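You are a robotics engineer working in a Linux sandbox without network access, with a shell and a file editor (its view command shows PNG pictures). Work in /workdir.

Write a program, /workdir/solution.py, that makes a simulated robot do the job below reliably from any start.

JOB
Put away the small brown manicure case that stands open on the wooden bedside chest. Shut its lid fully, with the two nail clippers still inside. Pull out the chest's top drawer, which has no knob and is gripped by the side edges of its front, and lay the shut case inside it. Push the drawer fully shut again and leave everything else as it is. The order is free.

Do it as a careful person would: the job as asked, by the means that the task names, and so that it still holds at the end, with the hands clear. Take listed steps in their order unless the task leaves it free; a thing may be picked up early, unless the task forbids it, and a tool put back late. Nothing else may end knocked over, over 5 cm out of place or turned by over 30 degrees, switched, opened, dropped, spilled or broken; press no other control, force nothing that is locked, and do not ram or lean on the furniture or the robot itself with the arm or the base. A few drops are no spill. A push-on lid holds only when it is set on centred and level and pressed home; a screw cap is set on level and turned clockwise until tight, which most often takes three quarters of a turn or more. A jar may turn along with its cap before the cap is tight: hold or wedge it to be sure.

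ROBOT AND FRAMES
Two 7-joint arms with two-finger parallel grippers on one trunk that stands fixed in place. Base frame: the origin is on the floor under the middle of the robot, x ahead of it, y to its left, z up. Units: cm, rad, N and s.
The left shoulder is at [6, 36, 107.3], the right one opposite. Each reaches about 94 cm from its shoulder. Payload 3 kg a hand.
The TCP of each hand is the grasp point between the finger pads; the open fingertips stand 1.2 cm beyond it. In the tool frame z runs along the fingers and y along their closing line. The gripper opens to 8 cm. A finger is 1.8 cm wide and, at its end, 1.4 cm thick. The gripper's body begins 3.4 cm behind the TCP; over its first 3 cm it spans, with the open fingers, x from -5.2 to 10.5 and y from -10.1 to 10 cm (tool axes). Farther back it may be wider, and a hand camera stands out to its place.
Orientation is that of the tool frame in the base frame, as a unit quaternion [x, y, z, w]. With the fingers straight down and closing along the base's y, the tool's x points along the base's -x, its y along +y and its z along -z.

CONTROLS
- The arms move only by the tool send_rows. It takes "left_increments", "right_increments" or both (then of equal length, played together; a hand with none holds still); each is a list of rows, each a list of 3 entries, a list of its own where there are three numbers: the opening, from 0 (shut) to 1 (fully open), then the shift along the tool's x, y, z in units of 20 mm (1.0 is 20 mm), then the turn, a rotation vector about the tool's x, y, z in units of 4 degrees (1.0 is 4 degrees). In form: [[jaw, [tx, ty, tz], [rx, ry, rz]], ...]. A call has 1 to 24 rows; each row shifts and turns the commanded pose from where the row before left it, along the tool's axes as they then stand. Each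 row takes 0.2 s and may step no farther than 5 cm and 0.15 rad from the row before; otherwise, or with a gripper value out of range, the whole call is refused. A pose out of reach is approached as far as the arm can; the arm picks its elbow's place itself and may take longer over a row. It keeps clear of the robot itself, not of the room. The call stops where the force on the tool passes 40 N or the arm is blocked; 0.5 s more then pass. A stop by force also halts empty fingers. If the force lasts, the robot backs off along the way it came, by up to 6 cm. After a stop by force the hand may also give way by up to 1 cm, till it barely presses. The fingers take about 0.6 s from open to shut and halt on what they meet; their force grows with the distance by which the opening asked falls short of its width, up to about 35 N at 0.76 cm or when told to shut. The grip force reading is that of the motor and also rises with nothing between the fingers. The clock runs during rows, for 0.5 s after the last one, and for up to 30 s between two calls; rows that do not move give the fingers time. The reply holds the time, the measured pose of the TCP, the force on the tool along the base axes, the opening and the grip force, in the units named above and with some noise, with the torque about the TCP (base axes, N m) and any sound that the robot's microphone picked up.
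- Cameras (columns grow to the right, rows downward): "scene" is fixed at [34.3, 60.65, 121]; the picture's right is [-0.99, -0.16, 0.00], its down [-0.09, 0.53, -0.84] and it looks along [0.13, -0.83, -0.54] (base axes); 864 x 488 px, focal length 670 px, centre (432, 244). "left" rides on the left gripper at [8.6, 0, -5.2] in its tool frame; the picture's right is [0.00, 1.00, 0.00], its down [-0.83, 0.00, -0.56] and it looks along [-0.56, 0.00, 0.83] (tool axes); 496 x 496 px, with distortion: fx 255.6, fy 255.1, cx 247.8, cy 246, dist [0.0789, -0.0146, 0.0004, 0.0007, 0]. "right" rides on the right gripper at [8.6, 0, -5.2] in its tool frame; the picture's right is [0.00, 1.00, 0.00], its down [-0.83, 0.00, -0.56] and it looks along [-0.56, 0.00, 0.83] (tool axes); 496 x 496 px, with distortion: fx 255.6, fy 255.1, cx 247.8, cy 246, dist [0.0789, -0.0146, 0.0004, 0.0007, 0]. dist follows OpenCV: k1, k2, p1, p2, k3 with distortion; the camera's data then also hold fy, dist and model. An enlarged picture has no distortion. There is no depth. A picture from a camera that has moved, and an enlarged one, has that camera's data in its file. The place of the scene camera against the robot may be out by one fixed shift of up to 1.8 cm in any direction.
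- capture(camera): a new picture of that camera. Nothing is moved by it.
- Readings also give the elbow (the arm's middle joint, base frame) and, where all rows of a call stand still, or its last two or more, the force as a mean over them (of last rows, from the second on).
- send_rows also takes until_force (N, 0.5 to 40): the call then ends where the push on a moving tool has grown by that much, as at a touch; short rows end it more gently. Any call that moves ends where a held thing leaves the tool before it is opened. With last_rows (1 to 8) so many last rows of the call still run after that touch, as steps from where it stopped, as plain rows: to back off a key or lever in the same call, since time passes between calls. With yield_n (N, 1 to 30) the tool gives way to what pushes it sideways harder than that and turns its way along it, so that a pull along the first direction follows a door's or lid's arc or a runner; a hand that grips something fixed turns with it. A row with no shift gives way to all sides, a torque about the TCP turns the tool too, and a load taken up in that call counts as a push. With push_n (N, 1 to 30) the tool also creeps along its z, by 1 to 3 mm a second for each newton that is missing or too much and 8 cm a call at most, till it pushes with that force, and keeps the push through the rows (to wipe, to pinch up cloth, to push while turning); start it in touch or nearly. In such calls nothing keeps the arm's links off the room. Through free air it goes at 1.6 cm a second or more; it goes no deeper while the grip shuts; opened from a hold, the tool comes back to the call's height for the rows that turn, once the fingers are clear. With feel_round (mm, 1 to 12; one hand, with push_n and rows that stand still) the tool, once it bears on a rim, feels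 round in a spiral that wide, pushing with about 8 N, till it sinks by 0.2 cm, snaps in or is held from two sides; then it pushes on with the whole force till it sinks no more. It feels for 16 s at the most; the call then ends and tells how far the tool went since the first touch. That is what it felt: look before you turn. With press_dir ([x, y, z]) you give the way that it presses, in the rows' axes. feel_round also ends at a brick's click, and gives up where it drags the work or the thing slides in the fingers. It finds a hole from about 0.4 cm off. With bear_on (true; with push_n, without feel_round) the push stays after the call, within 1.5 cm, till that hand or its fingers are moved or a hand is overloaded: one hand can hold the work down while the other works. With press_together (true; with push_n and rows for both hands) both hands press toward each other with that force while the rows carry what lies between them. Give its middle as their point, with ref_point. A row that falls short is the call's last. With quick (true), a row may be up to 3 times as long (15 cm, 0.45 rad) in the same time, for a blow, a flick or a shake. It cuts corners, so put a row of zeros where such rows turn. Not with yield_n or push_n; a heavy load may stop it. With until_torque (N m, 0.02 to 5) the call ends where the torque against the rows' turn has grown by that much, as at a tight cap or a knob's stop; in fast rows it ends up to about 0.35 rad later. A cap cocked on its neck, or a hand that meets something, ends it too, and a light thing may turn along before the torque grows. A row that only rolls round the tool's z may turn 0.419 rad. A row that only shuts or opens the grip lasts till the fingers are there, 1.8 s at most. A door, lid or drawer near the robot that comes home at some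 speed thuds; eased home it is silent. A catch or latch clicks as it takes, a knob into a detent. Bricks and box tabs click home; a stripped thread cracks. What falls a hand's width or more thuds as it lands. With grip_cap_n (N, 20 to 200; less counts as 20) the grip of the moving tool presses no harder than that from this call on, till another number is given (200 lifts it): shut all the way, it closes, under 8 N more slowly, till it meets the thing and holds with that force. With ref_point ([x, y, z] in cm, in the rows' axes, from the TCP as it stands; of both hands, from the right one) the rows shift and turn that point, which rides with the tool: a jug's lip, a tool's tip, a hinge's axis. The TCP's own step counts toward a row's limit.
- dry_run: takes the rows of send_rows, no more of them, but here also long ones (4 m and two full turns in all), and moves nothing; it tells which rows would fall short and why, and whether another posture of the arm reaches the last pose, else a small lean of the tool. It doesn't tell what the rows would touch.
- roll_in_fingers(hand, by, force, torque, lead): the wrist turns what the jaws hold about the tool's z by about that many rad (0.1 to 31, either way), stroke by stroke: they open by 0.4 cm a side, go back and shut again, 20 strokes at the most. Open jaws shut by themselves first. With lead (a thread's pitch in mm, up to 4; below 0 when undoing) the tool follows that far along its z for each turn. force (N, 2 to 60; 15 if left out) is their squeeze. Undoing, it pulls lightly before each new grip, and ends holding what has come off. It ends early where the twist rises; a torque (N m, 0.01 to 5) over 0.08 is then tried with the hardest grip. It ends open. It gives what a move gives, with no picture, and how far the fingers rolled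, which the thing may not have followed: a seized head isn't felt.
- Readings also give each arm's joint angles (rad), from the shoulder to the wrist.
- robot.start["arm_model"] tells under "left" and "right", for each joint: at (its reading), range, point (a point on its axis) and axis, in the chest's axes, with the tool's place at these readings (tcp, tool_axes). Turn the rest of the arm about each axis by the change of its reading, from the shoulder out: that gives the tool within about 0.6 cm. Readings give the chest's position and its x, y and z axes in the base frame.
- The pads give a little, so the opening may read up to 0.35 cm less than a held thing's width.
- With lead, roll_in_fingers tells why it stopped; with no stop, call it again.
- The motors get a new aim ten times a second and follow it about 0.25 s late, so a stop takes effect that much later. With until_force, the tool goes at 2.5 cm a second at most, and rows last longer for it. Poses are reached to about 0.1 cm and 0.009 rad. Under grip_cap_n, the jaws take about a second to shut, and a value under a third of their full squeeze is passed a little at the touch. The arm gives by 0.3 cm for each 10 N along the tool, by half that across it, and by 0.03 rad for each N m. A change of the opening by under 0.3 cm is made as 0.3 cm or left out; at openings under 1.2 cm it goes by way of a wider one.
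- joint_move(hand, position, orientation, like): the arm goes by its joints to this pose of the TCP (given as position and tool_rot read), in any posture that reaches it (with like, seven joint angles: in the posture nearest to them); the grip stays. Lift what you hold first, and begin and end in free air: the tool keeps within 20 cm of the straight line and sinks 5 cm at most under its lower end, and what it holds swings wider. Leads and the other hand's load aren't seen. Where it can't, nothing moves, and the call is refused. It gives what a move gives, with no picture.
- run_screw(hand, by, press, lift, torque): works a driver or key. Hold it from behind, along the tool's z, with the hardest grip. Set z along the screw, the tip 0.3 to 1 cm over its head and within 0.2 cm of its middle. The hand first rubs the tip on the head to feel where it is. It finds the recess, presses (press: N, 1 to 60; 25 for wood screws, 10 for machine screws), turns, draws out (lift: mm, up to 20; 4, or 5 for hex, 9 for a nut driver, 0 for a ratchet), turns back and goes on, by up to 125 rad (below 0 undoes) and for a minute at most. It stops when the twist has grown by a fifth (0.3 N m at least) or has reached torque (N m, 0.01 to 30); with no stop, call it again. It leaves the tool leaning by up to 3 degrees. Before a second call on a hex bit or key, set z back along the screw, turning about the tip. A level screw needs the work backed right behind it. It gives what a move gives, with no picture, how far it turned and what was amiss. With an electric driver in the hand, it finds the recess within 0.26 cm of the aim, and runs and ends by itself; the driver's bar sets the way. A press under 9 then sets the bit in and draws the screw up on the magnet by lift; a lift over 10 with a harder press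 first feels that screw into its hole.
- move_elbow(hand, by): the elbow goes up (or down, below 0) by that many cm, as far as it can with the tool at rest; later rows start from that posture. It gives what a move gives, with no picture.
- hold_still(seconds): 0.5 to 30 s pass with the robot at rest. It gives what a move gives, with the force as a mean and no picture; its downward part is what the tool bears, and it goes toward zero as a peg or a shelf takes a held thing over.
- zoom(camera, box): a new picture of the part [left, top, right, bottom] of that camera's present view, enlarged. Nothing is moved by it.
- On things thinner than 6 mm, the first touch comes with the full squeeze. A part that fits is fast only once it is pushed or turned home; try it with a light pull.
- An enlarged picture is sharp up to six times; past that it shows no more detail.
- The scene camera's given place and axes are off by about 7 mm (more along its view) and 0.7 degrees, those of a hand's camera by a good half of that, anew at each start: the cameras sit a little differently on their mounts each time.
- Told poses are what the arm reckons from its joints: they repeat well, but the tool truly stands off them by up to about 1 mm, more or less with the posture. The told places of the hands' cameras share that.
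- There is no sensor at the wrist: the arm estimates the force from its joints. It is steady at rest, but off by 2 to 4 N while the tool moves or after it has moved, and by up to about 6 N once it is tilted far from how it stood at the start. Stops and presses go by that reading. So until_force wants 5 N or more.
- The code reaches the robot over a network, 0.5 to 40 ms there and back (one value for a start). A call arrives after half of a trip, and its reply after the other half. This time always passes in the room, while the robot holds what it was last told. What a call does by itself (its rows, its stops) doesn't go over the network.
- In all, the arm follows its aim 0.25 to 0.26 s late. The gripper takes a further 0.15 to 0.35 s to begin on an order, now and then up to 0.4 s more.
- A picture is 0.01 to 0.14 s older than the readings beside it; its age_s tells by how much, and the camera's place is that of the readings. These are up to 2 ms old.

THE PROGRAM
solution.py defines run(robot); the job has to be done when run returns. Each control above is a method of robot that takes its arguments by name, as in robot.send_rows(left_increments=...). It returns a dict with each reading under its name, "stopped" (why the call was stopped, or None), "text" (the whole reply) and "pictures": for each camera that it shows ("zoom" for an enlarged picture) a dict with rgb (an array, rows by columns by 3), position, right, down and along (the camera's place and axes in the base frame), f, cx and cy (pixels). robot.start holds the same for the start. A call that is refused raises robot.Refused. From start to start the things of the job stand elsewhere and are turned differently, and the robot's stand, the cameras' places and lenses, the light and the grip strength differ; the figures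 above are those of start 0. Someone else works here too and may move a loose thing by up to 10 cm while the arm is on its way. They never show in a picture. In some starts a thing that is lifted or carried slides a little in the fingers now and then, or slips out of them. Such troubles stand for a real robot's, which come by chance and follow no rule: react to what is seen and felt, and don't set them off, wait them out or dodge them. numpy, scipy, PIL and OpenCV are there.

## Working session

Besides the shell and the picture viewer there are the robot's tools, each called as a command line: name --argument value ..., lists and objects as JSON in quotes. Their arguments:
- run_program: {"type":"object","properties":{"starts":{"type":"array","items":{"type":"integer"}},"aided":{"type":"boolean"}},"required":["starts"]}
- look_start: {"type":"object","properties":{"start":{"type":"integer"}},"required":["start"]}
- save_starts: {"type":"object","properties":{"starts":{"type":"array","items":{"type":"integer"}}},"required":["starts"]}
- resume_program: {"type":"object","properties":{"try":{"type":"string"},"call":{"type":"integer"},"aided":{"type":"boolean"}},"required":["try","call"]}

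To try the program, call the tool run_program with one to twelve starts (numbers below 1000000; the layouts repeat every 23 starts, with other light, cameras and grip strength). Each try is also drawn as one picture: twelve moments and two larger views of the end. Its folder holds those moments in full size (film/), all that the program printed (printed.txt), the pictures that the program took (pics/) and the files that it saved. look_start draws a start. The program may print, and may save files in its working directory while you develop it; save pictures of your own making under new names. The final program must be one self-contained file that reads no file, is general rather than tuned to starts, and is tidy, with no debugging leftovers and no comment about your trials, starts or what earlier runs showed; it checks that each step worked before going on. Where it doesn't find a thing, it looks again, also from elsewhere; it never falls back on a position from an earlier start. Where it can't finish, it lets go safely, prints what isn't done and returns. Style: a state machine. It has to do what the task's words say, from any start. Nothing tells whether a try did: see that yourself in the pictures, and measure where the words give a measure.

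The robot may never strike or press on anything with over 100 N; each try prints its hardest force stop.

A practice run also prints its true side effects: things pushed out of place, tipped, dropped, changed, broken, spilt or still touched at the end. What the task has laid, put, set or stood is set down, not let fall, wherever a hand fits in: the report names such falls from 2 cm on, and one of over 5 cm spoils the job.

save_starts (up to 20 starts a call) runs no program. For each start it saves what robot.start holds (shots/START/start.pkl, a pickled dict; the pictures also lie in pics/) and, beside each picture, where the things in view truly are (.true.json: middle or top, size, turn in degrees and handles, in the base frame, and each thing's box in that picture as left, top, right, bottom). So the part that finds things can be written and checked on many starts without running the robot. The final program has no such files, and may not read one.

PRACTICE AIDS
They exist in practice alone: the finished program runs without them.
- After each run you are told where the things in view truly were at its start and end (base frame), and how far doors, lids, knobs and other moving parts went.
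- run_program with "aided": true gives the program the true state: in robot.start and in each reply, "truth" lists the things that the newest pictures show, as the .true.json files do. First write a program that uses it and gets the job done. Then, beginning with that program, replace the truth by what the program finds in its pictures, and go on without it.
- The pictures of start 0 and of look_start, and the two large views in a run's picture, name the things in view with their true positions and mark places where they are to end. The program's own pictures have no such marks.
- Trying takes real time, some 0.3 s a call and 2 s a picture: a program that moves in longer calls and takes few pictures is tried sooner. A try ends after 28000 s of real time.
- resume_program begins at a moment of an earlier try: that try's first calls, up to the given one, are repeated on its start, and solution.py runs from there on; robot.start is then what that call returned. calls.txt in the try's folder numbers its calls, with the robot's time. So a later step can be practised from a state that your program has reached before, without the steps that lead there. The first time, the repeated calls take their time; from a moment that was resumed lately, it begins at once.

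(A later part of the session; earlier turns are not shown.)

run_program --starts '[23,24,29,42,44,36,35,41,45,26,33,39]' --aided true

```text
start 23: the program ran to its end; ended at 179 s after 86 calls; force stops 0; side effects: none; picture: runs/011_start23/film.png
truly, at the start (base frame, cm): brown manicure case lid middle [70.2, -23.9, 63.4], turned to 85.1 degrees (shut 0.0, open 180.0); bedside chest top drawer middle [78.9, -25.1, 47.0], slid to 0.0 (shut 0.0, open 33.0); manicure case middle [72.1, -26.9, 59.6], turned 32.0 degrees; brown set large clipper elastic middle [71.6, -28.8, 59.7], slid to 0.24 (shut 0.0, open 0.6); brown set small clipper elastic middle [70.1, -26.5, 59.7], slid to 0.24 (shut 0.0, open 0.6); large nail clipper middle [71.4, -28.9, 59.5], turned 32.0 degrees; brown set large nail clipper lever middle [71.9, -28.6, 59.8], turned to -0.0 degrees (shut 0.0, open 174.0); brown set large nail clipper jaw middle [71.8, -28.7, 59.7], turned to -0.0 degrees (shut 0.0, open 2.0); brown set spare elastic middle [70.8, -27.6, 59.4], slid to -0.0 (shut 0.0, open 0.6); brown set small nail clipper lever middle [70.5, -26.3, 59.8], turned to -0.0 degrees (shut 0.0, open 174.0); brown set small nail clipper jaw middle [70.4, -26.4, 59.7], turned to -0.0 degrees (shut 0.0, open 2.0); brown case clasp button middle [73.7, -29.6, 59.9], slid to -0.0 (shut 0.0, open 0.2); drawer lock middle [61.4, -45.9, 52.9], turned to -0.0 degrees (shut 0.0, open 90.0); ear pick middle [85.6, -28.5, 59.2], turned -105.0 degrees
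truly, at the end (base frame, cm): bedside chest top drawer middle [78.9, -25.1, 47.0], slid to -0.0 (shut 0.0, open 33.0); drawer lock middle [61.4, -45.9, 52.9], turned to -0.0 degrees (shut 0.0, open 90.0)
truly, parts that move: brown manicure case lid turns from 0 (shut) to 180 (open) degrees: 85.1 at the start, 0 to 85.1 on the way, 1 at the end; bedside chest top drawer slides from 0 (shut) to 330 (open) mm: 0 at the start, 0 to 250.7 on the way, -0 at the end; brown set large clipper elastic slides from 0 (shut) to 6 (open) mm: 2.4 at the start, 2.4 to 2.4 on the way, 2.4 at the end; brown set small clipper elastic slides from 0 (shut) to 6 (open) mm: 2.4 at the start, 2.4 to 2.4 on the way, 2.4 at the end; brown set large nail clipper lever turns from 0 (shut) to 174 (open) degrees: -0 at the start, -0 to -0 on the way, -0 at the end; brown set large nail clipper jaw turns from 0 (shut) to 2 (open) degrees: -0 at the start, -0 to -0 on the way, -0 at the end; brown set spare elastic slides from 0 (shut) to 6 (open) mm: -0 at the start, -0 to -0 on the way, -0 at the end; brown set small nail clipper lever turns from 0 (shut) to 174 (open) degrees: -0 at the start, -0 to -0 on the way, -0 at the end
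shut_drawer: the left arm stopped: stopped in row 4 (left hand): the arm was blocked (arm near the robot's body); the commanded pose is now the measured one
The shut case lies in the shut drawer.

start 24: the program ran to its end; ended at 172 s after 84 calls; force stops 0; side effects: pressed on wall right with the arm or base; picture: runs/011_start24/film.png
truly, at the start (base frame, cm): brown manicure case lid middle [65.6, -15.2, 63.4], turned to 85.1 degrees (shut 0.0, open 180.0); bedside chest top drawer middle [78.9, -15.1, 47.0], slid to 0.0 (shut 0.0, open 33.0); manicure case middle [65.0, -18.7, 59.6], turned -10.0 degrees; brown set pusher elastic middle [65.3, -15.5, 65.2], slid to -0.0 (shut 0.0, open 0.6); brown case clasp button middle [64.4, -21.9, 59.9], slid to -0.0 (shut 0.0, open 0.2); brown set ear pick elastic middle [65.3, -15.5, 64.2], slid to -0.0 (shut 0.0, open 0.6); brown set large clipper elastic middle [63.3, -19.8, 59.7], slid to 0.24 (shut 0.0, open 0.6); brown set large nail clipper lever middle [63.7, -19.9, 59.8], turned to -0.0 degrees (shut 0.0, open 174.0); large nail clipper middle [63.1, -19.8, 59.5], turned -10.0 degrees; brown set large nail clipper jaw middle [63.6, -19.9, 59.7], turned to -0.0 degrees (shut 0.0, open 2.0); brown set tweezers elastic middle [65.3, -15.3, 63.0], slid to -0.0 (shut 0.0, open 0.6); brown set spare elastic middle [63.5, -18.5, 59.4], slid to -0.0 (shut 0.0, open 0.6); brown set small clipper elastic middle [63.8, -17.2, 59.7], slid to 0.24 (shut 0.0, open 0.6); brown set small nail clipper lever middle [64.2, -17.3, 59.8], turned to -0.0 degrees (shut 0.0, open 174.0); small nail clipper middle [63.6, -17.1, 59.5], turned -10.0 degrees; brown set small nail clipper jaw middle [64.1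, -17.2, 59.7], turned to -0.0 degrees (shut 0.0, open 2.0)
truly, at the end (base frame, cm): brown manicure case lid middle [51.0, -15.5, 46.1], turned to 1.0 degrees (shut 0.0, open 180.0); bedside chest top drawer middle [54.0, -15.1, 47.0], slid to 24.91 (shut 0.0, open 33.0); manicure case middle [51.0, -15.6, 44.8], turned 0.0 degrees; inside of the bedside chest top drawer top [51.1, -15.7, 44.3], turned -90.0 degrees; drawer lock middle [36.5, -35.9, 52.9], turned to -0.0 degrees (shut 0.0, open 90.0)
truly, parts that move: brown manicure case lid turns from 0 (shut) to 180 (open) degrees: 85.1 at the start, -0 to 85.1 on the way, 1 at the end; bedside chest top drawer slides from 0 (shut) to 330 (open) mm: 0 at the start, 0 to 249.1 on the way, 249.1 at the end; brown set pusher elastic slides from 0 (shut) to 6 (open) mm: -0 at the start, -0 to -0 on the way, -0 at the end; brown case clasp button slides from 0 (shut) to 2 (open) mm: -0 at the start, -0 to -0 on the way, -0 at the end; brown set ear pick elastic slides from 0 (shut) to 6 (open) mm: -0 at the start, -0 to -0 on the way, -0 at the end; brown set large clipper elastic slides from 0 (shut) to 6 (open) mm: 2.4 at the start, 2.4 to 2.4 on the way, 2.4 at the end; brown set large nail clipper lever turns from 0 (shut) to 174 (open) degrees: -0 at the start, -0 to -0 on the way, -0 at the end; brown set large nail clipper jaw turns from 0 (shut) to 2 (open) degrees: -0 at the start, -0 to -0 on the way, -0 at the end
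shut_drawer: the left arm stopped: stopped in row 1 (left hand): the arm was blocked (arm near the robot's body); the commanded pose is now the measured one
shut_drawer: the right arm stopped: stopped in row 11 (right hand): the arm was blocked (forearm on something outside); the commanded pose is now the measured one
shut_drawer: the right arm stopped: stopped in row 11 (right hand): the arm was blocked (forearm on something outside); the commanded pose is now the measured one
shut_drawer: the right arm stopped: stopped in row 10 (right hand): the arm was blocked (forearm on something outside); the commanded pose is now the measured one
finish: the right arm stopped: stopped in row 10 (right hand): the arm was blocked (forearm on something outside); the commanded pose is now the measured one
Not done: the drawer is not shut

start 29: the program ran to its end; ended at 224 s after 107 calls; force stops 0; side effects: none; picture: runs/011_start29/film.png
truly, at the start (base frame, cm): brown manicure case lid middle [68.3, -22.3, 63.4], turned to 85.1 degrees (shut 0.0, open 180.0); bedside chest top drawer middle [78.9, -20.1, 47.0], slid to 0.0 (shut 0.0, open 33.0); manicure case middle [65.2, -24.0, 59.6], turned -61.0 degrees; drawer lock middle [61.4, -40.9, 52.9], turned to -0.0 degrees (shut 0.0, open 90.0); brown case clasp button middle [62.4, -25.6, 59.9], slid to -0.0 (shut 0.0, open 0.2); brown set large nail clipper lever middle [63.5, -23.8, 59.8], turned to -0.0 degrees (shut 0.0, open 174.0); brown set large nail clipper jaw middle [63.5, -23.7, 59.7], turned to -0.0 degrees (shut 0.0, open 2.0); brown set large clipper elastic middle [63.3, -23.4, 59.7], slid to 0.24 (shut 0.0, open 0.6); brown set pusher elastic middle [67.9, -22.3, 65.2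], slid to -0.0 (shut 0.0, open 0.6); large nail clipper middle [63.2, -23.3, 59.5], turned -61.0 degrees; brown set ear pick elastic middle [68.0, -22.3, 64.2], slid to -0.0 (shut 0.0, open 0.6); brown set spare elastic middle [64.5, -22.8, 59.4], slid to -0.0 (shut 0.0, open 0.6); brown set tweezers elastic middle [68.1, -22.2, 63.0], slid to -0.0 (shut 0.0, open 0.6); brown set small nail clipper lever middle [65.9, -22.5, 59.8], turned to -0.0 degrees (shut 0.0, open 174.0); brown set small nail clipper jaw middle [65.8, -22.4, 59.7], turned to -0.0 degrees (shut 0.0, open 2.0); brown set small clipper elastic middle [65.7, -22.1, 59.7], slid to 0.24 (shut 0.0, open 0.6)
truly, at the end (base frame, cm): brown manicure case lid middle [50.6, -20.1, 46.1], turned to 1.0 degrees (shut 0.0, open 180.0); bedside chest top drawer middle [53.8, -20.1, 47.0], slid to 25.08 (shut 0.0, open 33.0); manicure case middle [50.6, -20.1, 44.8], turned 0.0 degrees; inside of the bedside chest top drawer top [50.9, -20.7, 44.3], turned -90.0 degrees; drawer lock middle [36.3, -40.9, 52.9], turned to -0.0 degrees (shut 0.0, open 90.0)
truly, parts that move: brown manicure case lid turns from 0 (shut) to 180 (open) degrees: 85.1 at the start, 0 to 85.1 on the way, 1 at the end; bedside chest top drawer slides from 0 (shut) to 330 (open) mm: 0 at the start, 0 to 250.8 on the way, 250.8 at the end; drawer lock turns from 0 (shut) to 90 (open) degrees: -0 at the start, -0 to -0 on the way, -0 at the end; brown case clasp button slides from 0 (shut) to 2 (open) mm: -0 at the start, -0 to -0 on the way, -0 at the end; brown set large nail clipper lever turns from 0 (shut) to 174 (open) degrees: -0 at the start, -0 to -0 on the way, -0 at the end; brown set large nail clipper jaw turns from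 0 (shut) to 2 (open) degrees: -0 at the start, -0 to -0 on the way, -0 at the end; brown set large clipper elastic slides from 0 (shut) to 6 (open) mm: 2.4 at the start, 2.4 to 2.4 on the way, 2.4 at the end; brown set pusher elastic slides from 0 (shut) to 6 (open) mm: -0 at the start, -0 to -0 on the way, -0 at the end
lay_case: the right arm stopped: stopped in row 4 (right hand): the held thing left the tool; the commanded pose is now the measured one
shut_drawer: the left arm stopped: stopped in row 1 (left hand): the arm was blocked (arm near the robot's body); the commanded pose is now the measured one
shut_drawer: the left arm stopped: stopped in row 1 (left hand): the arm was blocked (arm near the robot's body); the commanded pose is now the measured one
shut_drawer: the right arm stopped: stopped in row 10 (right hand): the arm was blocked (forearm on something outside); the commanded pose is now the measured one
shut_drawer: the right arm stopped: stopped in row 10 (right hand): the arm was blocked (forearm on something outside); the commanded pose is now the measured one
Not done: the drawer is not shut

start 42: the program ran to its end; ended at 151 s after 73 calls; force stops 0; side effects: none; picture: runs/011_start42/film.png
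truly, at the start (base frame, cm): brown manicure case lid middle [81.7, 21.8, 63.4], turned to 85.1 degrees (shut 0.0, open 180.0); bedside chest top drawer middle [84.2, 27.5, 47.0], slid to 0.0 (shut 0.0, open 33.0); manicure case middle [81.3, 18.3, 59.6], turned -7.0 degrees; brown case clasp button middle [80.9, 15.1, 59.9], slid to -0.0 (shut 0.0, open 0.2); brown set pusher elastic middle [81.5, 21.5, 65.2], slid to -0.0 (shut 0.0, open 0.6); brown set large clipper elastic middle [79.7, 17.1, 59.7], slid to 0.24 (shut 0.0, open 0.6); brown set large nail clipper lever middle [80.1, 17.0, 59.8], turned to -0.0 degrees (shut 0.0, open 174.0); brown set large nail clipper jaw middle [80.0, 17.0, 59.7], turned to -0.0 degrees (shut 0.0, open 2.0); large nail clipper middle [79.5, 17.1, 59.5], turned -7.0 degrees; brown set ear pick elastic middle [81.5, 21.5, 64.2], slid to -0.0 (shut 0.0, open 0.6); brown set spare elastic middle [79.9, 18.5, 59.4], slid to -0.0 (shut 0.0, open 0.6); brown set tweezers elastic middle [81.5, 21.7, 63.0], slid to -0.0 (shut 0.0, open 0.6); brown set small clipper elastic middle [80.0, 19.8, 59.7], slid to 0.24 (shut 0.0, open 0.6); brown set small nail clipper lever middle [80.5, 19.7, 59.8], turned to -0.0 degrees (shut 0.0, open 174.0); brown set small nail clipper jaw middle [80.4, 19.7, 59.7], turned to -0.0 degrees (shut 0.0, open 2.0); small nail clipper middle [79.9, 19.8, 59.5], turned -7.0 degrees
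truly, at the end (base frame, cm): brown manicure case lid middle [79.9, 28.4, 46.1], turned to 1.0 degrees (shut 0.0, open 180.0); bedside chest top drawer middle [84.2, 27.5, 47.0], slid to -0.0 (shut 0.0, open 33.0); manicure case middle [80.0, 28.4, 44.8], turned 45.0 degrees; desk lamp middle [58.0, -74.9, 97.8], turned -37.0 degrees; desk lamp cord middle [70.8, -64.9, 78.4]
truly, parts that move: brown manicure case lid turns from 0 (shut) to 180 (open) degrees: 85.1 at the start, -0 to 85.1 on the way, 1 at the end; bedside chest top drawer slides from 0 (shut) to 330 (open) mm: 0 at the start, 0 to 248 on the way, -0 at the end; brown case clasp button slides from 0 (shut) to 2 (open) mm: -0 at the start, -0 to -0 on the way, -0 at the end; brown set pusher elastic slides from 0 (shut) to 6 (open) mm: -0 at the start, -0 to -0 on the way, -0 at the end; brown set large clipper elastic slides from 0 (shut) to 6 (open) mm: 2.4 at the start, 2.4 to 2.4 on the way, 2.4 at the end; brown set large nail clipper lever turns from 0 (shut) to 174 (open) degrees: -0 at the start, -0 to -0 on the way, -0 at the end; brown set large nail clipper jaw turns from 0 (shut) to 2 (open) degrees: -0 at the start, -0 to -0 on the way, -0 at the end; brown set ear pick elastic slides from 0 (shut) to 6 (open) mm: -0 at the start, -0 to -0 on the way, -0 at the end
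The shut case lies in the shut drawer.

start 44: the program ran to its end; ended at 156 s after 75 calls; force stops 0; side effects: none; picture: runs/011_start44/film.png
truly, at the start (base frame, cm): brown manicure case lid middle [81.5, -24.9, 63.4], turned to 85.1 degrees (shut 0.0, open 180.0); bedside chest top drawer middle [83.9, -25.1, 47.0], slid to 0.0 (shut 0.0, open 33.0); manicure case middle [78.4, -26.6, 59.6], turned -62.0 degrees; brown case clasp button middle [75.6, -28.1, 59.9], slid to -0.0 (shut 0.0, open 0.2); brown set pusher elastic middle [81.1, -24.9, 65.2], slid to -0.0 (shut 0.0, open 0.6); drawer lock middle [66.3, -45.9, 52.9], turned to -0.0 degrees (shut 0.0, open 90.0); brown set large nail clipper lever middle [76.7, -26.3, 59.8], turned to -0.0 degrees (shut 0.0, open 174.0); brown set large nail clipper jaw middle [76.6, -26.2, 59.7], turned to -0.0 degrees (shut 0.0, open 2.0); brown set large clipper elastic middle [76.5, -26.0, 59.7], slid to 0.24 (shut 0.0, open 0.6); brown set ear pick elastic middle [81.2, -24.9, 64.2], slid to -0.0 (shut 0.0, open 0.6); large nail clipper middle [76.4, -25.8, 59.5], turned -62.0 degrees; brown set tweezers elastic middle [81.3, -24.8, 63.0], slid to -0.0 (shut 0.0, open 0.6); brown set spare elastic middle [77.7, -25.3, 59.4], slid to -0.0 (shut 0.0, open 0.6); brown set small nail clipper lever middle [79.1, -25.1, 59.8], turned to -0.0 degrees (shut 0.0, open 174.0); brown set small nail clipper jaw middle [79.0, -25.0, 59.7], turned to -0.0 degrees (shut 0.0, open 2.0); brown set small clipper elastic middle [78.9, -24.7, 59.7], slid to 0.24 (shut 0.0, open 0.6)
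truly, at the end (base frame, cm): bedside chest top drawer middle [83.9, -25.1, 47.0], slid to 0.0 (shut 0.0, open 33.0)
truly, parts that move: brown manicure case lid turns from 0 (shut) to 180 (open) degrees: 85.1 at the start, 0 to 85.1 on the way, 1 at the end; bedside chest top drawer slides from 0 (shut) to 330 (open) mm: 0 at the start, 0 to 250.5 on the way, 0 at the end; brown case clasp button slides from 0 (shut) to 2 (open) mm: -0 at the start, -0 to -0 on the way, -0 at the end; brown set pusher elastic slides from 0 (shut) to 6 (open) mm: -0 at the start, -0 to -0 on the way, -0 at the end; drawer lock turns from 0 (shut) to 90 (open) degrees: -0 at the start, -0 to -0 on the way, -0 at the end; brown set large nail clipper lever turns from 0 (shut) to 174 (open) degrees: -0 at the start, -0 to -0 on the way, -0 at the end; brown set large nail clipper jaw turns from 0 (shut) to 2 (open) degrees: -0 at the start, -0 to -0 on the way, -0 at the end; brown set large clipper elastic slides from 0 (shut) to 6 (open) mm: 2.4 at the start, 2.4 to 2.4 on the way, 2.4 at the end
The shut case lies in the shut drawer.

start 36: the program ran to its end; ended at 152 s after 73 calls; force stops 0; side effects: none; picture: runs/011_start36/film.png
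truly, at the start (base frame, cm): brown manicure case lid middle [76.1, -45.4, 63.4], turned to 85.1 degrees (shut 0.0, open 180.0); bedside chest top drawer middle [88.9, -40.1, 47.0], slid to 0.0 (shut 0.0, open 33.0); manicure case middle [76.7, -41.9, 59.6], turned 170.0 degrees; brown set pusher elastic middle [76.4, -45.1, 65.2], slid to -0.0 (shut 0.0, open 0.6); brown set ear pick elastic middle [76.4, -45.1, 64.2], slid to -0.0 (shut 0.0, open 0.6); brown set tweezers elastic middle [76.3, -45.3, 63.0], slid to -0.0 (shut 0.0, open 0.6); brown set file elastic middle [76.3, -45.4, 61.7], slid to -0.0 (shut 0.0, open 0.6); brown set small nail clipper lever middle [77.5, -43.4, 59.8], turned to -0.0 degrees (shut 0.0, open 174.0); brown set small nail clipper jaw middle [77.6, -43.4, 59.7], turned to -0.0 degrees (shut 0.0, open 2.0); brown set small clipper elastic middle [77.9, -43.4, 59.7], slid to 0.24 (shut 0.0, open 0.6); small nail clipper middle [78.1, -43.5, 59.5], turned 170.0 degrees; brown case clasp button middle [77.3, -38.7, 59.9], slid to -0.0 (shut 0.0, open 0.2); brown set large nail clipper lever middle [78.0, -40.7, 59.8], turned to -0.0 degrees (shut 0.0, open 174.0); brown set spare elastic middle [78.2, -42.2, 59.4], slid to -0.0 (shut 0.0, open 0.6); brown set large nail clipper jaw middle [78.1, -40.7, 59.7], turned to -0.0 degrees (shut 0.0, open 2.0); brown set large clipper elastic middle [78.4, -40.8, 59.7], slid to 0.24 (shut 0.0, open 0.6)
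truly, at the end (base frame, cm): brown manicure case lid middle [85.5, -41.0, 46.1], turned to 1.0 degrees (shut 0.0, open 180.0); bedside chest top drawer middle [88.9, -40.1, 47.0], slid to 0.0 (shut 0.0, open 33.0); manicure case middle [85.5, -41.0, 44.8], turned 180.0 degrees
truly, parts that move: brown manicure case lid turns from 0 (shut) to 180 (open) degrees: 85.1 at the start, 0 to 85.1 on the way, 1 at the end; bedside chest top drawer slides from 0 (shut) to 330 (open) mm: 0 at the start, 0 to 249.8 on the way, 0 at the end; brown set pusher elastic slides from 0 (shut) to 6 (open) mm: -0 at the start, -0 to -0 on the way, -0 at the end; brown set ear pick elastic slides from 0 (shut) to 6 (open) mm: -0 at the start, -0 to -0 on the way, -0 at the end; brown set tweezers elastic slides from 0 (shut) to 6 (open) mm: -0 at the start, -0 to -0 on the way, -0 at the end; brown set file elastic slides from 0 (shut) to 6 (open) mm: -0 at the start, -0 to -0 on the way, -0 at the end; brown set small nail clipper lever turns from 0 (shut) to 174 (open) degrees: -0 at the start, -0 to -0 on the way, -0 at the end; brown set small nail clipper jaw turns from 0 (shut) to 2 (open) degrees: -0 at the start, -0 to -0 on the way, -0 at the end
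The shut case lies in the shut drawer.

start 35: the program ran to its end; ended at 153 s after 74 calls; force stops 0; side effects: none; picture: runs/011_start35/film.png
truly, at the start (base frame, cm): brown manicure case lid middle [73.3, 6.1, 63.4], turned to 85.1 degrees (shut 0.0, open 180.0); bedside chest top drawer middle [77.1, 20.4, 47.0], slid to 0.0 (shut 0.0, open 33.0); manicure case middle [70.9, 8.8, 59.6], turned -138.0 degrees; brown case clasp button middle [68.7, 11.1, 59.9], slid to -0.0 (shut 0.0, open 0.2); brown set pusher elastic middle [73.2, 6.6, 65.2], slid to -0.0 (shut 0.0, open 0.6); brown set large clipper elastic middle [71.0, 10.8, 59.7], slid to 0.24 (shut 0.0, open 0.6); brown set large nail clipper lever middle [70.7, 10.5, 59.8], turned to -0.0 degrees (shut 0.0, open 174.0); brown set large nail clipper jaw middle [70.8, 10.6, 59.7], turned to -0.0 degrees (shut 0.0, open 2.0); large nail clipper middle [71.2, 10.9, 59.5], turned -138.0 degrees; brown set ear pick elastic middle [73.3, 6.5, 64.2], slid to -0.0 (shut 0.0, open 0.6); brown set tweezers elastic middle [73.3, 6.4, 63.0], slid to -0.0 (shut 0.0, open 0.6); brown set spare elastic middle [72.0, 9.7, 59.4], slid to -0.0 (shut 0.0, open 0.6); brown set file elastic middle [73.4, 6.3, 61.7], slid to -0.0 (shut 0.0, open 0.6); brown set small clipper elastic middle [72.9, 8.8, 59.7], slid to 0.24 (shut 0.0, open 0.6); brown set small nail clipper lever middle [72.5, 8.5, 59.8], turned to -0.0 degrees (shut 0.0, open 174.0); brown set small nail clipper jaw middle [72.6, 8.5, 59.7], turned to -0.0 degrees (shut 0.0, open 2.0)
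truly, at the end (base frame, cm): brown manicure case lid middle [72.5, 20.7, 46.1], turned to 1.0 degrees (shut 0.0, open 180.0); bedside chest top drawer middle [77.1, 20.4, 47.0], slid to 0.0 (shut 0.0, open 33.0); manicure case middle [72.5, 20.7, 44.8], turned -135.0 degrees
truly, parts that move: brown manicure case lid turns from 0 (shut) to 180 (open) degrees: 85.1 at the start, 0 to 85.1 on the way, 1 at the end; bedside chest top drawer slides from 0 (shut) to 330 (open) mm: 0 at the start, 0 to 248 on the way, 0 at the end; brown case clasp button slides from 0 (shut) to 2 (open) mm: -0 at the start, -0 to -0 on the way, -0 at the end; brown set pusher elastic slides from 0 (shut) to 6 (open) mm: -0 at the start, -0 to -0 on the way, -0 at the end; brown set large clipper elastic slides from 0 (shut) to 6 (open) mm: 2.4 at the start, 2.4 to 2.4 on the way, 2.4 at the end; brown set large nail clipper lever turns from 0 (shut) to 174 (open) degrees: -0 at the start, -0 to -0 on the way, -0 at the end; brown set large nail clipper jaw turns from 0 (shut) to 2 (open) degrees: -0 at the start, -0 to -0 on the way, -0 at the end; brown set ear pick elastic slides from 0 (shut) to 6 (open) mm: -0 at the start, -0 to -0 on the way, -0 at the end
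The shut case lies in the shut drawer.

start 41: the program ran to its end; ended at 150 s after 73 calls; force stops 0; side effects: none; picture: runs/011_start41/film.png
truly, at the start (base frame, cm): brown manicure case lid middle [72.1, 17.3, 63.4], turned to 85.1 degrees (shut 0.0, open 180.0); bedside chest top drawer middle [77.1, 20.4, 47.0], slid to 0.0 (shut 0.0, open 33.0); manicure case middle [75.1, 15.4, 59.6], turned 57.0 degrees; drawer lock middle [79.4, -6.7, 52.9], turned to -0.0 degrees (shut 0.0, open 90.0); brown set small nail clipper lever middle [73.4, 15.3, 59.8], turned to -0.0 degrees (shut 0.0, open 174.0); brown set small clipper elastic middle [73.2, 14.9, 59.7], slid to 0.24 (shut 0.0, open 0.6); brown set large clipper elastic middle [75.4, 13.4, 59.7], slid to 0.24 (shut 0.0, open 0.6); brown set small nail clipper jaw middle [73.4, 15.2, 59.7], turned to -0.0 degrees (shut 0.0, open 2.0); small nail clipper middle [73.1, 14.8, 59.5], turned 57.0 degrees; large nail clipper middle [75.3, 13.2, 59.5], turned 57.0 degrees; brown set spare elastic middle [74.3, 14.2, 59.4], slid to -0.0 (shut 0.0, open 0.6); brown set large nail clipper jaw middle [75.6, 13.7, 59.7], turned to -0.0 degrees (shut 0.0, open 2.0); brown set large nail clipper lever middle [75.6, 13.8, 59.8], turned to -0.0 degrees (shut 0.0, open 174.0)
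truly, at the end (base frame, cm): brown manicure case lid middle [72.3, 20.3, 46.1], turned to 1.0 degrees (shut 0.0, open 180.0); bedside chest top drawer middle [77.1, 20.4, 47.0], slid to -0.0 (shut 0.0, open 33.0); manicure case middle [72.3, 20.3, 44.8], turned 45.0 degrees
truly, parts that move: brown manicure case lid turns from 0 (shut) to 180 (open) degrees: 85.1 at the start, 0 to 85.1 on the way, 1 at the end; bedside chest top drawer slides from 0 (shut) to 330 (open) mm: 0 at the start, 0 to 247.8 on the way, -0 at the end; drawer lock turns from 0 (shut) to 90 (open) degrees: -0 at the start, -0 to -0 on the way, -0 at the end; brown set small nail clipper lever turns from 0 (shut) to 174 (open) degrees: -0 at the start, -0 to -0 on the way, -0 at the end; brown set small clipper elastic slides from 0 (shut) to 6 (open) mm: 2.4 at the start, 2.4 to 2.4 on the way, 2.4 at the end; brown set large clipper elastic slides from 0 (shut) to 6 (open) mm: 2.4 at the start, 2.4 to 2.4 on the way, 2.4 at the end; brown set small nail clipper jaw turns from 0 (shut) to 2 (open) degrees: -0 at the start, -0 to -0 on the way, -0 at the end; brown set spare elastic slides from 0 (shut) to 6 (open) mm: -0 at the start, -0 to -0 on the way, -0 at the end
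The shut case lies in the shut drawer.

start 45: the program ran to its end; ended at 147 s after 72 calls; force stops 0; side effects: none; picture: runs/011_start45/film.png
truly, at the start (base frame, cm): brown manicure case lid middle [76.0, 20.3, 63.4], turned to 85.1 degrees (shut 0.0, open 180.0); bedside chest top drawer middle [84.2, 27.5, 47.0], slid to 0.0 (shut 0.0, open 33.0); manicure case middle [75.8, 16.8, 59.6], turned -3.0 degrees; brown case clasp button middle [75.7, 13.6, 59.9], slid to -0.0 (shut 0.0, open 0.2); brown set large clipper elastic middle [74.3, 15.5, 59.7], slid to 0.24 (shut 0.0, open 0.6); large nail clipper middle [74.1, 15.5, 59.5], turned -3.0 degrees; brown set large nail clipper lever middle [74.7, 15.4, 59.8], turned to -0.0 degrees (shut 0.0, open 174.0); brown set large nail clipper jaw middle [74.6, 15.4, 59.7], turned to -0.0 degrees (shut 0.0, open 2.0); brown set spare elastic middle [74.4, 16.9, 59.4], slid to -0.0 (shut 0.0, open 0.6); brown set pusher elastic middle [75.7, 20.0, 65.2], slid to -0.0 (shut 0.0, open 0.6); brown set ear pick elastic middle [75.7, 20.0, 64.2], slid to -0.0 (shut 0.0, open 0.6); brown set small clipper elastic middle [74.4, 18.2, 59.7], slid to 0.24 (shut 0.0, open 0.6); small nail clipper middle [74.3, 18.2, 59.5], turned -3.0 degrees; brown set small nail clipper lever middle [74.9, 18.1, 59.8], turned to -0.0 degrees (shut 0.0, open 174.0); brown set small nail clipper jaw middle [74.8, 18.1, 59.7], turned to -0.0 degrees (shut 0.0, open 2.0); brown set tweezers elastic middle [75.8, 20.2, 63.0], slid to -0.0 (shut 0.0, open 0.6)
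truly, at the end (base frame, cm): brown manicure case lid middle [76.6, 30.4, 46.1], turned to 1.0 degrees (shut 0.0, open 180.0); bedside chest top drawer middle [84.2, 27.5, 47.0], slid to 0.0 (shut 0.0, open 33.0); manicure case middle [76.6, 30.4, 44.8], turned 45.0 degrees; desk lamp middle [58.0, -74.9, 97.8], turned -37.0 degrees; desk lamp cord middle [70.8, -64.9, 78.4]
truly, parts that move: brown manicure case lid turns from 0 (shut) to 180 (open) degrees: 85.1 at the start, 0 to 85.1 on the way, 1 at the end; bedside chest top drawer slides from 0 (shut) to 330 (open) mm: 0 at the start, 0 to 246 on the way, 0 at the end; brown case clasp button slides from 0 (shut) to 2 (open) mm: -0 at the start, -0 to -0 on the way, -0 at the end; brown set large clipper elastic slides from 0 (shut) to 6 (open) mm: 2.4 at the start, 2.4 to 2.4 on the way, 2.4 at the end; brown set large nail clipper lever turns from 0 (shut) to 174 (open) degrees: -0 at the start, -0 to -0 on the way, -0 at the end; brown set large nail clipper jaw turns from 0 (shut) to 2 (open) degrees: -0 at the start, -0 to -0 on the way, -0 at the end; brown set spare elastic slides from 0 (shut) to 6 (open) mm: -0 at the start, -0 to -0 on the way, -0 at the end; brown set pusher elastic slides from 0 (shut) to 6 (open) mm: -0 at the start, -0 to -0 on the way, -0 at the end
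The shut case lies in the shut drawer.

start 26: the program ran to its end; ended at 162 s after 75 calls; force stops 0; side effects: none; picture: runs/011_start26/film.png
truly, at the start (base frame, cm): brown manicure case lid middle [74.2, -27.1, 63.4], turned to 85.1 degrees (shut 0.0, open 180.0); bedside chest top drawer middle [83.9, -25.1, 47.0], slid to 0.0 (shut 0.0, open 33.0); manicure case middle [70.6, -27.1, 59.6], turned -90.0 degrees; drawer lock middle [66.4, -45.9, 52.9], turned to -0.0 degrees (shut 0.0, open 90.0); brown case clasp button middle [67.4, -27.1, 59.9], slid to -0.0 (shut 0.0, open 0.2); brown set pusher elastic middle [73.8, -26.9, 65.2], slid to -0.0 (shut 0.0, open 0.6); brown set large clipper elastic middle [69.3, -25.6, 59.7], slid to 0.24 (shut 0.0, open 0.6); large nail clipper middle [69.3, -25.4, 59.5], turned -90.0 degrees; brown set large nail clipper jaw middle [69.3, -25.9, 59.7], turned to -0.0 degrees (shut 0.0, open 2.0); brown set large nail clipper lever middle [69.3, -26.0, 59.8], turned to -0.0 degrees (shut 0.0, open 174.0); brown set ear pick elastic middle [73.9, -26.9, 64.2], slid to -0.0 (shut 0.0, open 0.6); brown set spare elastic middle [70.7, -25.6, 59.4], slid to -0.0 (shut 0.0, open 0.6); brown set small clipper elastic middle [72.0, -25.6, 59.7], slid to 0.24 (shut 0.0, open 0.6); small nail clipper middle [72.0, -25.5, 59.5], turned -90.0 degrees; brown set small nail clipper jaw middle [72.0, -26.0, 59.7], turned to -0.0 degrees (shut 0.0, open 2.0); brown set small nail clipper lever middle [72.0, -26.1, 59.8], turned to -0.0 degrees (shut 0.0, open 174.0)
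truly, at the end (base frame, cm): bedside chest top drawer middle [83.9, -25.1, 47.0], slid to -0.0 (shut 0.0, open 33.0)
truly, parts that move: brown manicure case lid turns from 0 (shut) to 180 (open) degrees: 85.1 at the start, 0.1 to 85.1 on the way, 1 at the end; bedside chest top drawer slides from 0 (shut) to 330 (open) mm: 0 at the start, 0 to 247.7 on the way, -0 at the end; drawer lock turns from 0 (shut) to 90 (open) degrees: -0 at the start, -0 to -0 on the way, -0 at the end; brown case clasp button slides from 0 (shut) to 2 (open) mm: -0 at the start, -0 to -0 on the way, -0 at the end; brown set pusher elastic slides from 0 (shut) to 6 (open) mm: -0 at the start, -0 to -0 on the way, -0 at the end; brown set large clipper elastic slides from 0 (shut) to 6 (open) mm: 2.4 at the start, 2.4 to 2.4 on the way, 2.4 at the end; brown set large nail clipper jaw turns from 0 (shut) to 2 (open) degrees: -0 at the start, -0 to -0 on the way, -0 at the end; brown set large nail clipper lever turns from 0 (shut) to 174 (open) degrees: -0 at the start, -0 to -0 on the way, -0 at the end
The shut case lies in the shut drawer.

start 33: the program ran to its end; ended at 182 s after 91 calls; force stops 0; side effects: none; picture: runs/011_start33/film.png
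truly, at the start (base frame, cm): brown manicure case lid middle [68.0, -24.5, 63.4], turned to 85.1 degrees (shut 0.0, open 180.0); bedside chest top drawer middle [78.9, -20.1, 47.0], slid to 0.0 (shut 0.0, open 33.0); manicure case middle [67.4, -21.0, 59.6], turned -171.0 degrees; brown set pusher elastic middle [68.1, -24.1, 65.2], slid to -0.0 (shut 0.0, open 0.6); brown set ear pick elastic middle [68.1, -24.2, 64.2], slid to -0.0 (shut 0.0, open 0.6); brown set tweezers elastic middle [68.1, -24.3, 63.0], slid to -0.0 (shut 0.0, open 0.6); brown set file elastic middle [68.1, -24.4, 61.7], slid to -0.0 (shut 0.0, open 0.6); drawer lock middle [61.3, -40.9, 52.9], turned to -0.0 degrees (shut 0.0, open 90.0); brown set small nail clipper lever middle [68.6, -22.1, 59.8], turned to -0.0 degrees (shut 0.0, open 174.0); brown set small nail clipper jaw middle [68.7, -22.1, 59.7], turned to -0.0 degrees (shut 0.0, open 2.0); brown set small clipper elastic middle [69.0, -22.0, 59.7], slid to 0.24 (shut 0.0, open 0.6); small nail clipper middle [69.2, -22.0, 59.5], turned -171.0 degrees; brown set spare elastic middle [68.8, -20.8, 59.4], slid to -0.0 (shut 0.0, open 0.6); brown set large nail clipper lever middle [68.2, -19.5, 59.8], turned to -0.0 degrees (shut 0.0, open 174.0); brown set large nail clipper jaw middle [68.3, -19.4, 59.7], turned to -0.0 degrees (shut 0.0, open 2.0); brown set large clipper elastic middle [68.6, -19.4, 59.7], slid to 0.24 (shut 0.0, open 0.6)
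truly, at the end (base frame, cm): brown manicure case lid middle [50.3, -20.8, 46.1], turned to 1.0 degrees (shut 0.0, open 180.0); bedside chest top drawer middle [53.7, -20.1, 47.0], slid to 25.27 (shut 0.0, open 33.0); manicure case middle [50.3, -20.8, 44.8], turned 180.0 degrees; inside of the bedside chest top drawer top [50.7, -20.8, 44.3], turned -90.0 degrees; drawer lock middle [36.1, -40.9, 52.9], turned to -0.0 degrees (shut 0.0, open 90.0)
truly, parts that move: brown manicure case lid turns from 0 (shut) to 180 (open) degrees: 85.1 at the start, 0 to 85.1 on the way, 1 at the end; bedside chest top drawer slides from 0 (shut) to 330 (open) mm: 0 at the start, 0 to 252.7 on the way, 252.7 at the end; brown set pusher elastic slides from 0 (shut) to 6 (open) mm: -0 at the start, -0 to -0 on the way, -0 at the end; brown set ear pick elastic slides from 0 (shut) to 6 (open) mm: -0 at the start, -0 to -0 on the way, -0 at the end; brown set tweezers elastic slides from 0 (shut) to 6 (open) mm: -0 at the start, -0 to -0 on the way, -0 at the end; brown set file elastic slides from 0 (shut) to 6 (open) mm: -0 at the start, -0 to -0 on the way, -0 at the end; drawer lock turns from 0 (shut) to 90 (open) degrees: -0 at the start, -0 to -0 on the way, -0 at the end; brown set small nail clipper lever turns from 0 (shut) to 174 (open) degrees: -0 at the start, -0 to -0 on the way, -0 at the end
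shut_drawer: the left arm stopped: stopped in row 1 (left hand): the arm was blocked (arm near the robot's body); the commanded pose is now the measured one
shut_drawer: the left arm stopped: stopped in row 2 (left hand): the arm was blocked (arm near the robot's body); the commanded pose is now the measured one
shut_drawer: the right arm stopped: stopped in row 10 (right hand): the arm was blocked (forearm on something outside); the commanded pose is now the measured one
shut_drawer: the right arm stopped: stopped in row 10 (right hand): the arm was blocked (forearm on something outside); the commanded pose is now the measured one
Not done: the drawer is not shut

start 39: the program ran to its end; ended at 151 s after 75 calls; force stops 0; side effects: none; picture: runs/011_start39/film.png
truly, at the start (base frame, cm): brown manicure case lid middle [67.1, 4.2, 63.4], turned to 85.1 degrees (shut 0.0, open 180.0); bedside chest top drawer middle [77.1, 20.4, 47.0], slid to 0.0 (shut 0.0, open 33.0); manicure case middle [68.7, 7.4, 59.6], turned 153.0 degrees; brown set small nail clipper lever middle [69.0, 5.8, 59.8], turned to -0.0 degrees (shut 0.0, open 174.0); brown set small nail clipper jaw middle [69.1, 5.7, 59.7], turned to -0.0 degrees (shut 0.0, open 2.0); brown set small clipper elastic middle [69.4, 5.6, 59.7], slid to 0.24 (shut 0.0, open 0.6); brown set spare elastic middle [70.0, 6.7, 59.4], slid to -0.0 (shut 0.0, open 0.6); brown set large nail clipper lever middle [70.3, 8.2, 59.8], turned to -0.0 degrees (shut 0.0, open 174.0); brown set large nail clipper jaw middle [70.3, 8.1, 59.7], turned to -0.0 degrees (shut 0.0, open 2.0); brown set large clipper elastic middle [70.6, 8.0, 59.7], slid to 0.24 (shut 0.0, open 0.6); large nail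 clipper middle [70.8, 7.9, 59.5], turned 153.0 degrees; drawer lock middle [79.4, -6.7, 52.9], turned to -0.0 degrees (shut 0.0, open 90.0)
truly, at the end (base frame, cm): brown manicure case lid middle [72.7, 20.4, 46.1], turned to 1.0 degrees (shut 0.0, open 180.0); bedside chest top drawer middle [77.1, 20.4, 47.0], slid to 0.0 (shut 0.0, open 33.0); manicure case middle [72.7, 20.4, 44.8], turned -135.0 degrees
truly, parts that move: brown manicure case lid turns from 0 (shut) to 180 (open) degrees: 85.1 at the start, 0 to 85.1 on the way, 1 at the end; bedside chest top drawer slides from 0 (shut) to 330 (open) mm: 0 at the start, 0 to 247.7 on the way, 0 at the end; brown set small nail clipper lever turns from 0 (shut) to 174 (open) degrees: -0 at the start, -0 to -0 on the way, -0 at the end; brown set small nail clipper jaw turns from 0 (shut) to 2 (open) degrees: -0 at the start, -0 to -0 on the way, -0 at the end; brown set small clipper elastic slides from 0 (shut) to 6 (open) mm: 2.4 at the start, 2.4 to 2.4 on the way, 2.4 at the end; brown set spare elastic slides from 0 (shut) to 6 (open) mm: -0 at the start, -0 to -0 on the way, -0 at the end; brown set large nail clipper lever turns from 0 (shut) to 174 (open) degrees: -0 at the start, -0 to -0 on the way, -0 at the end; brown set large nail clipper jaw turns from 0 (shut) to 2 (open) degrees: -0 at the start, -0 to -0 on the way, -0 at the end
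The shut case lies in the shut drawer.
```

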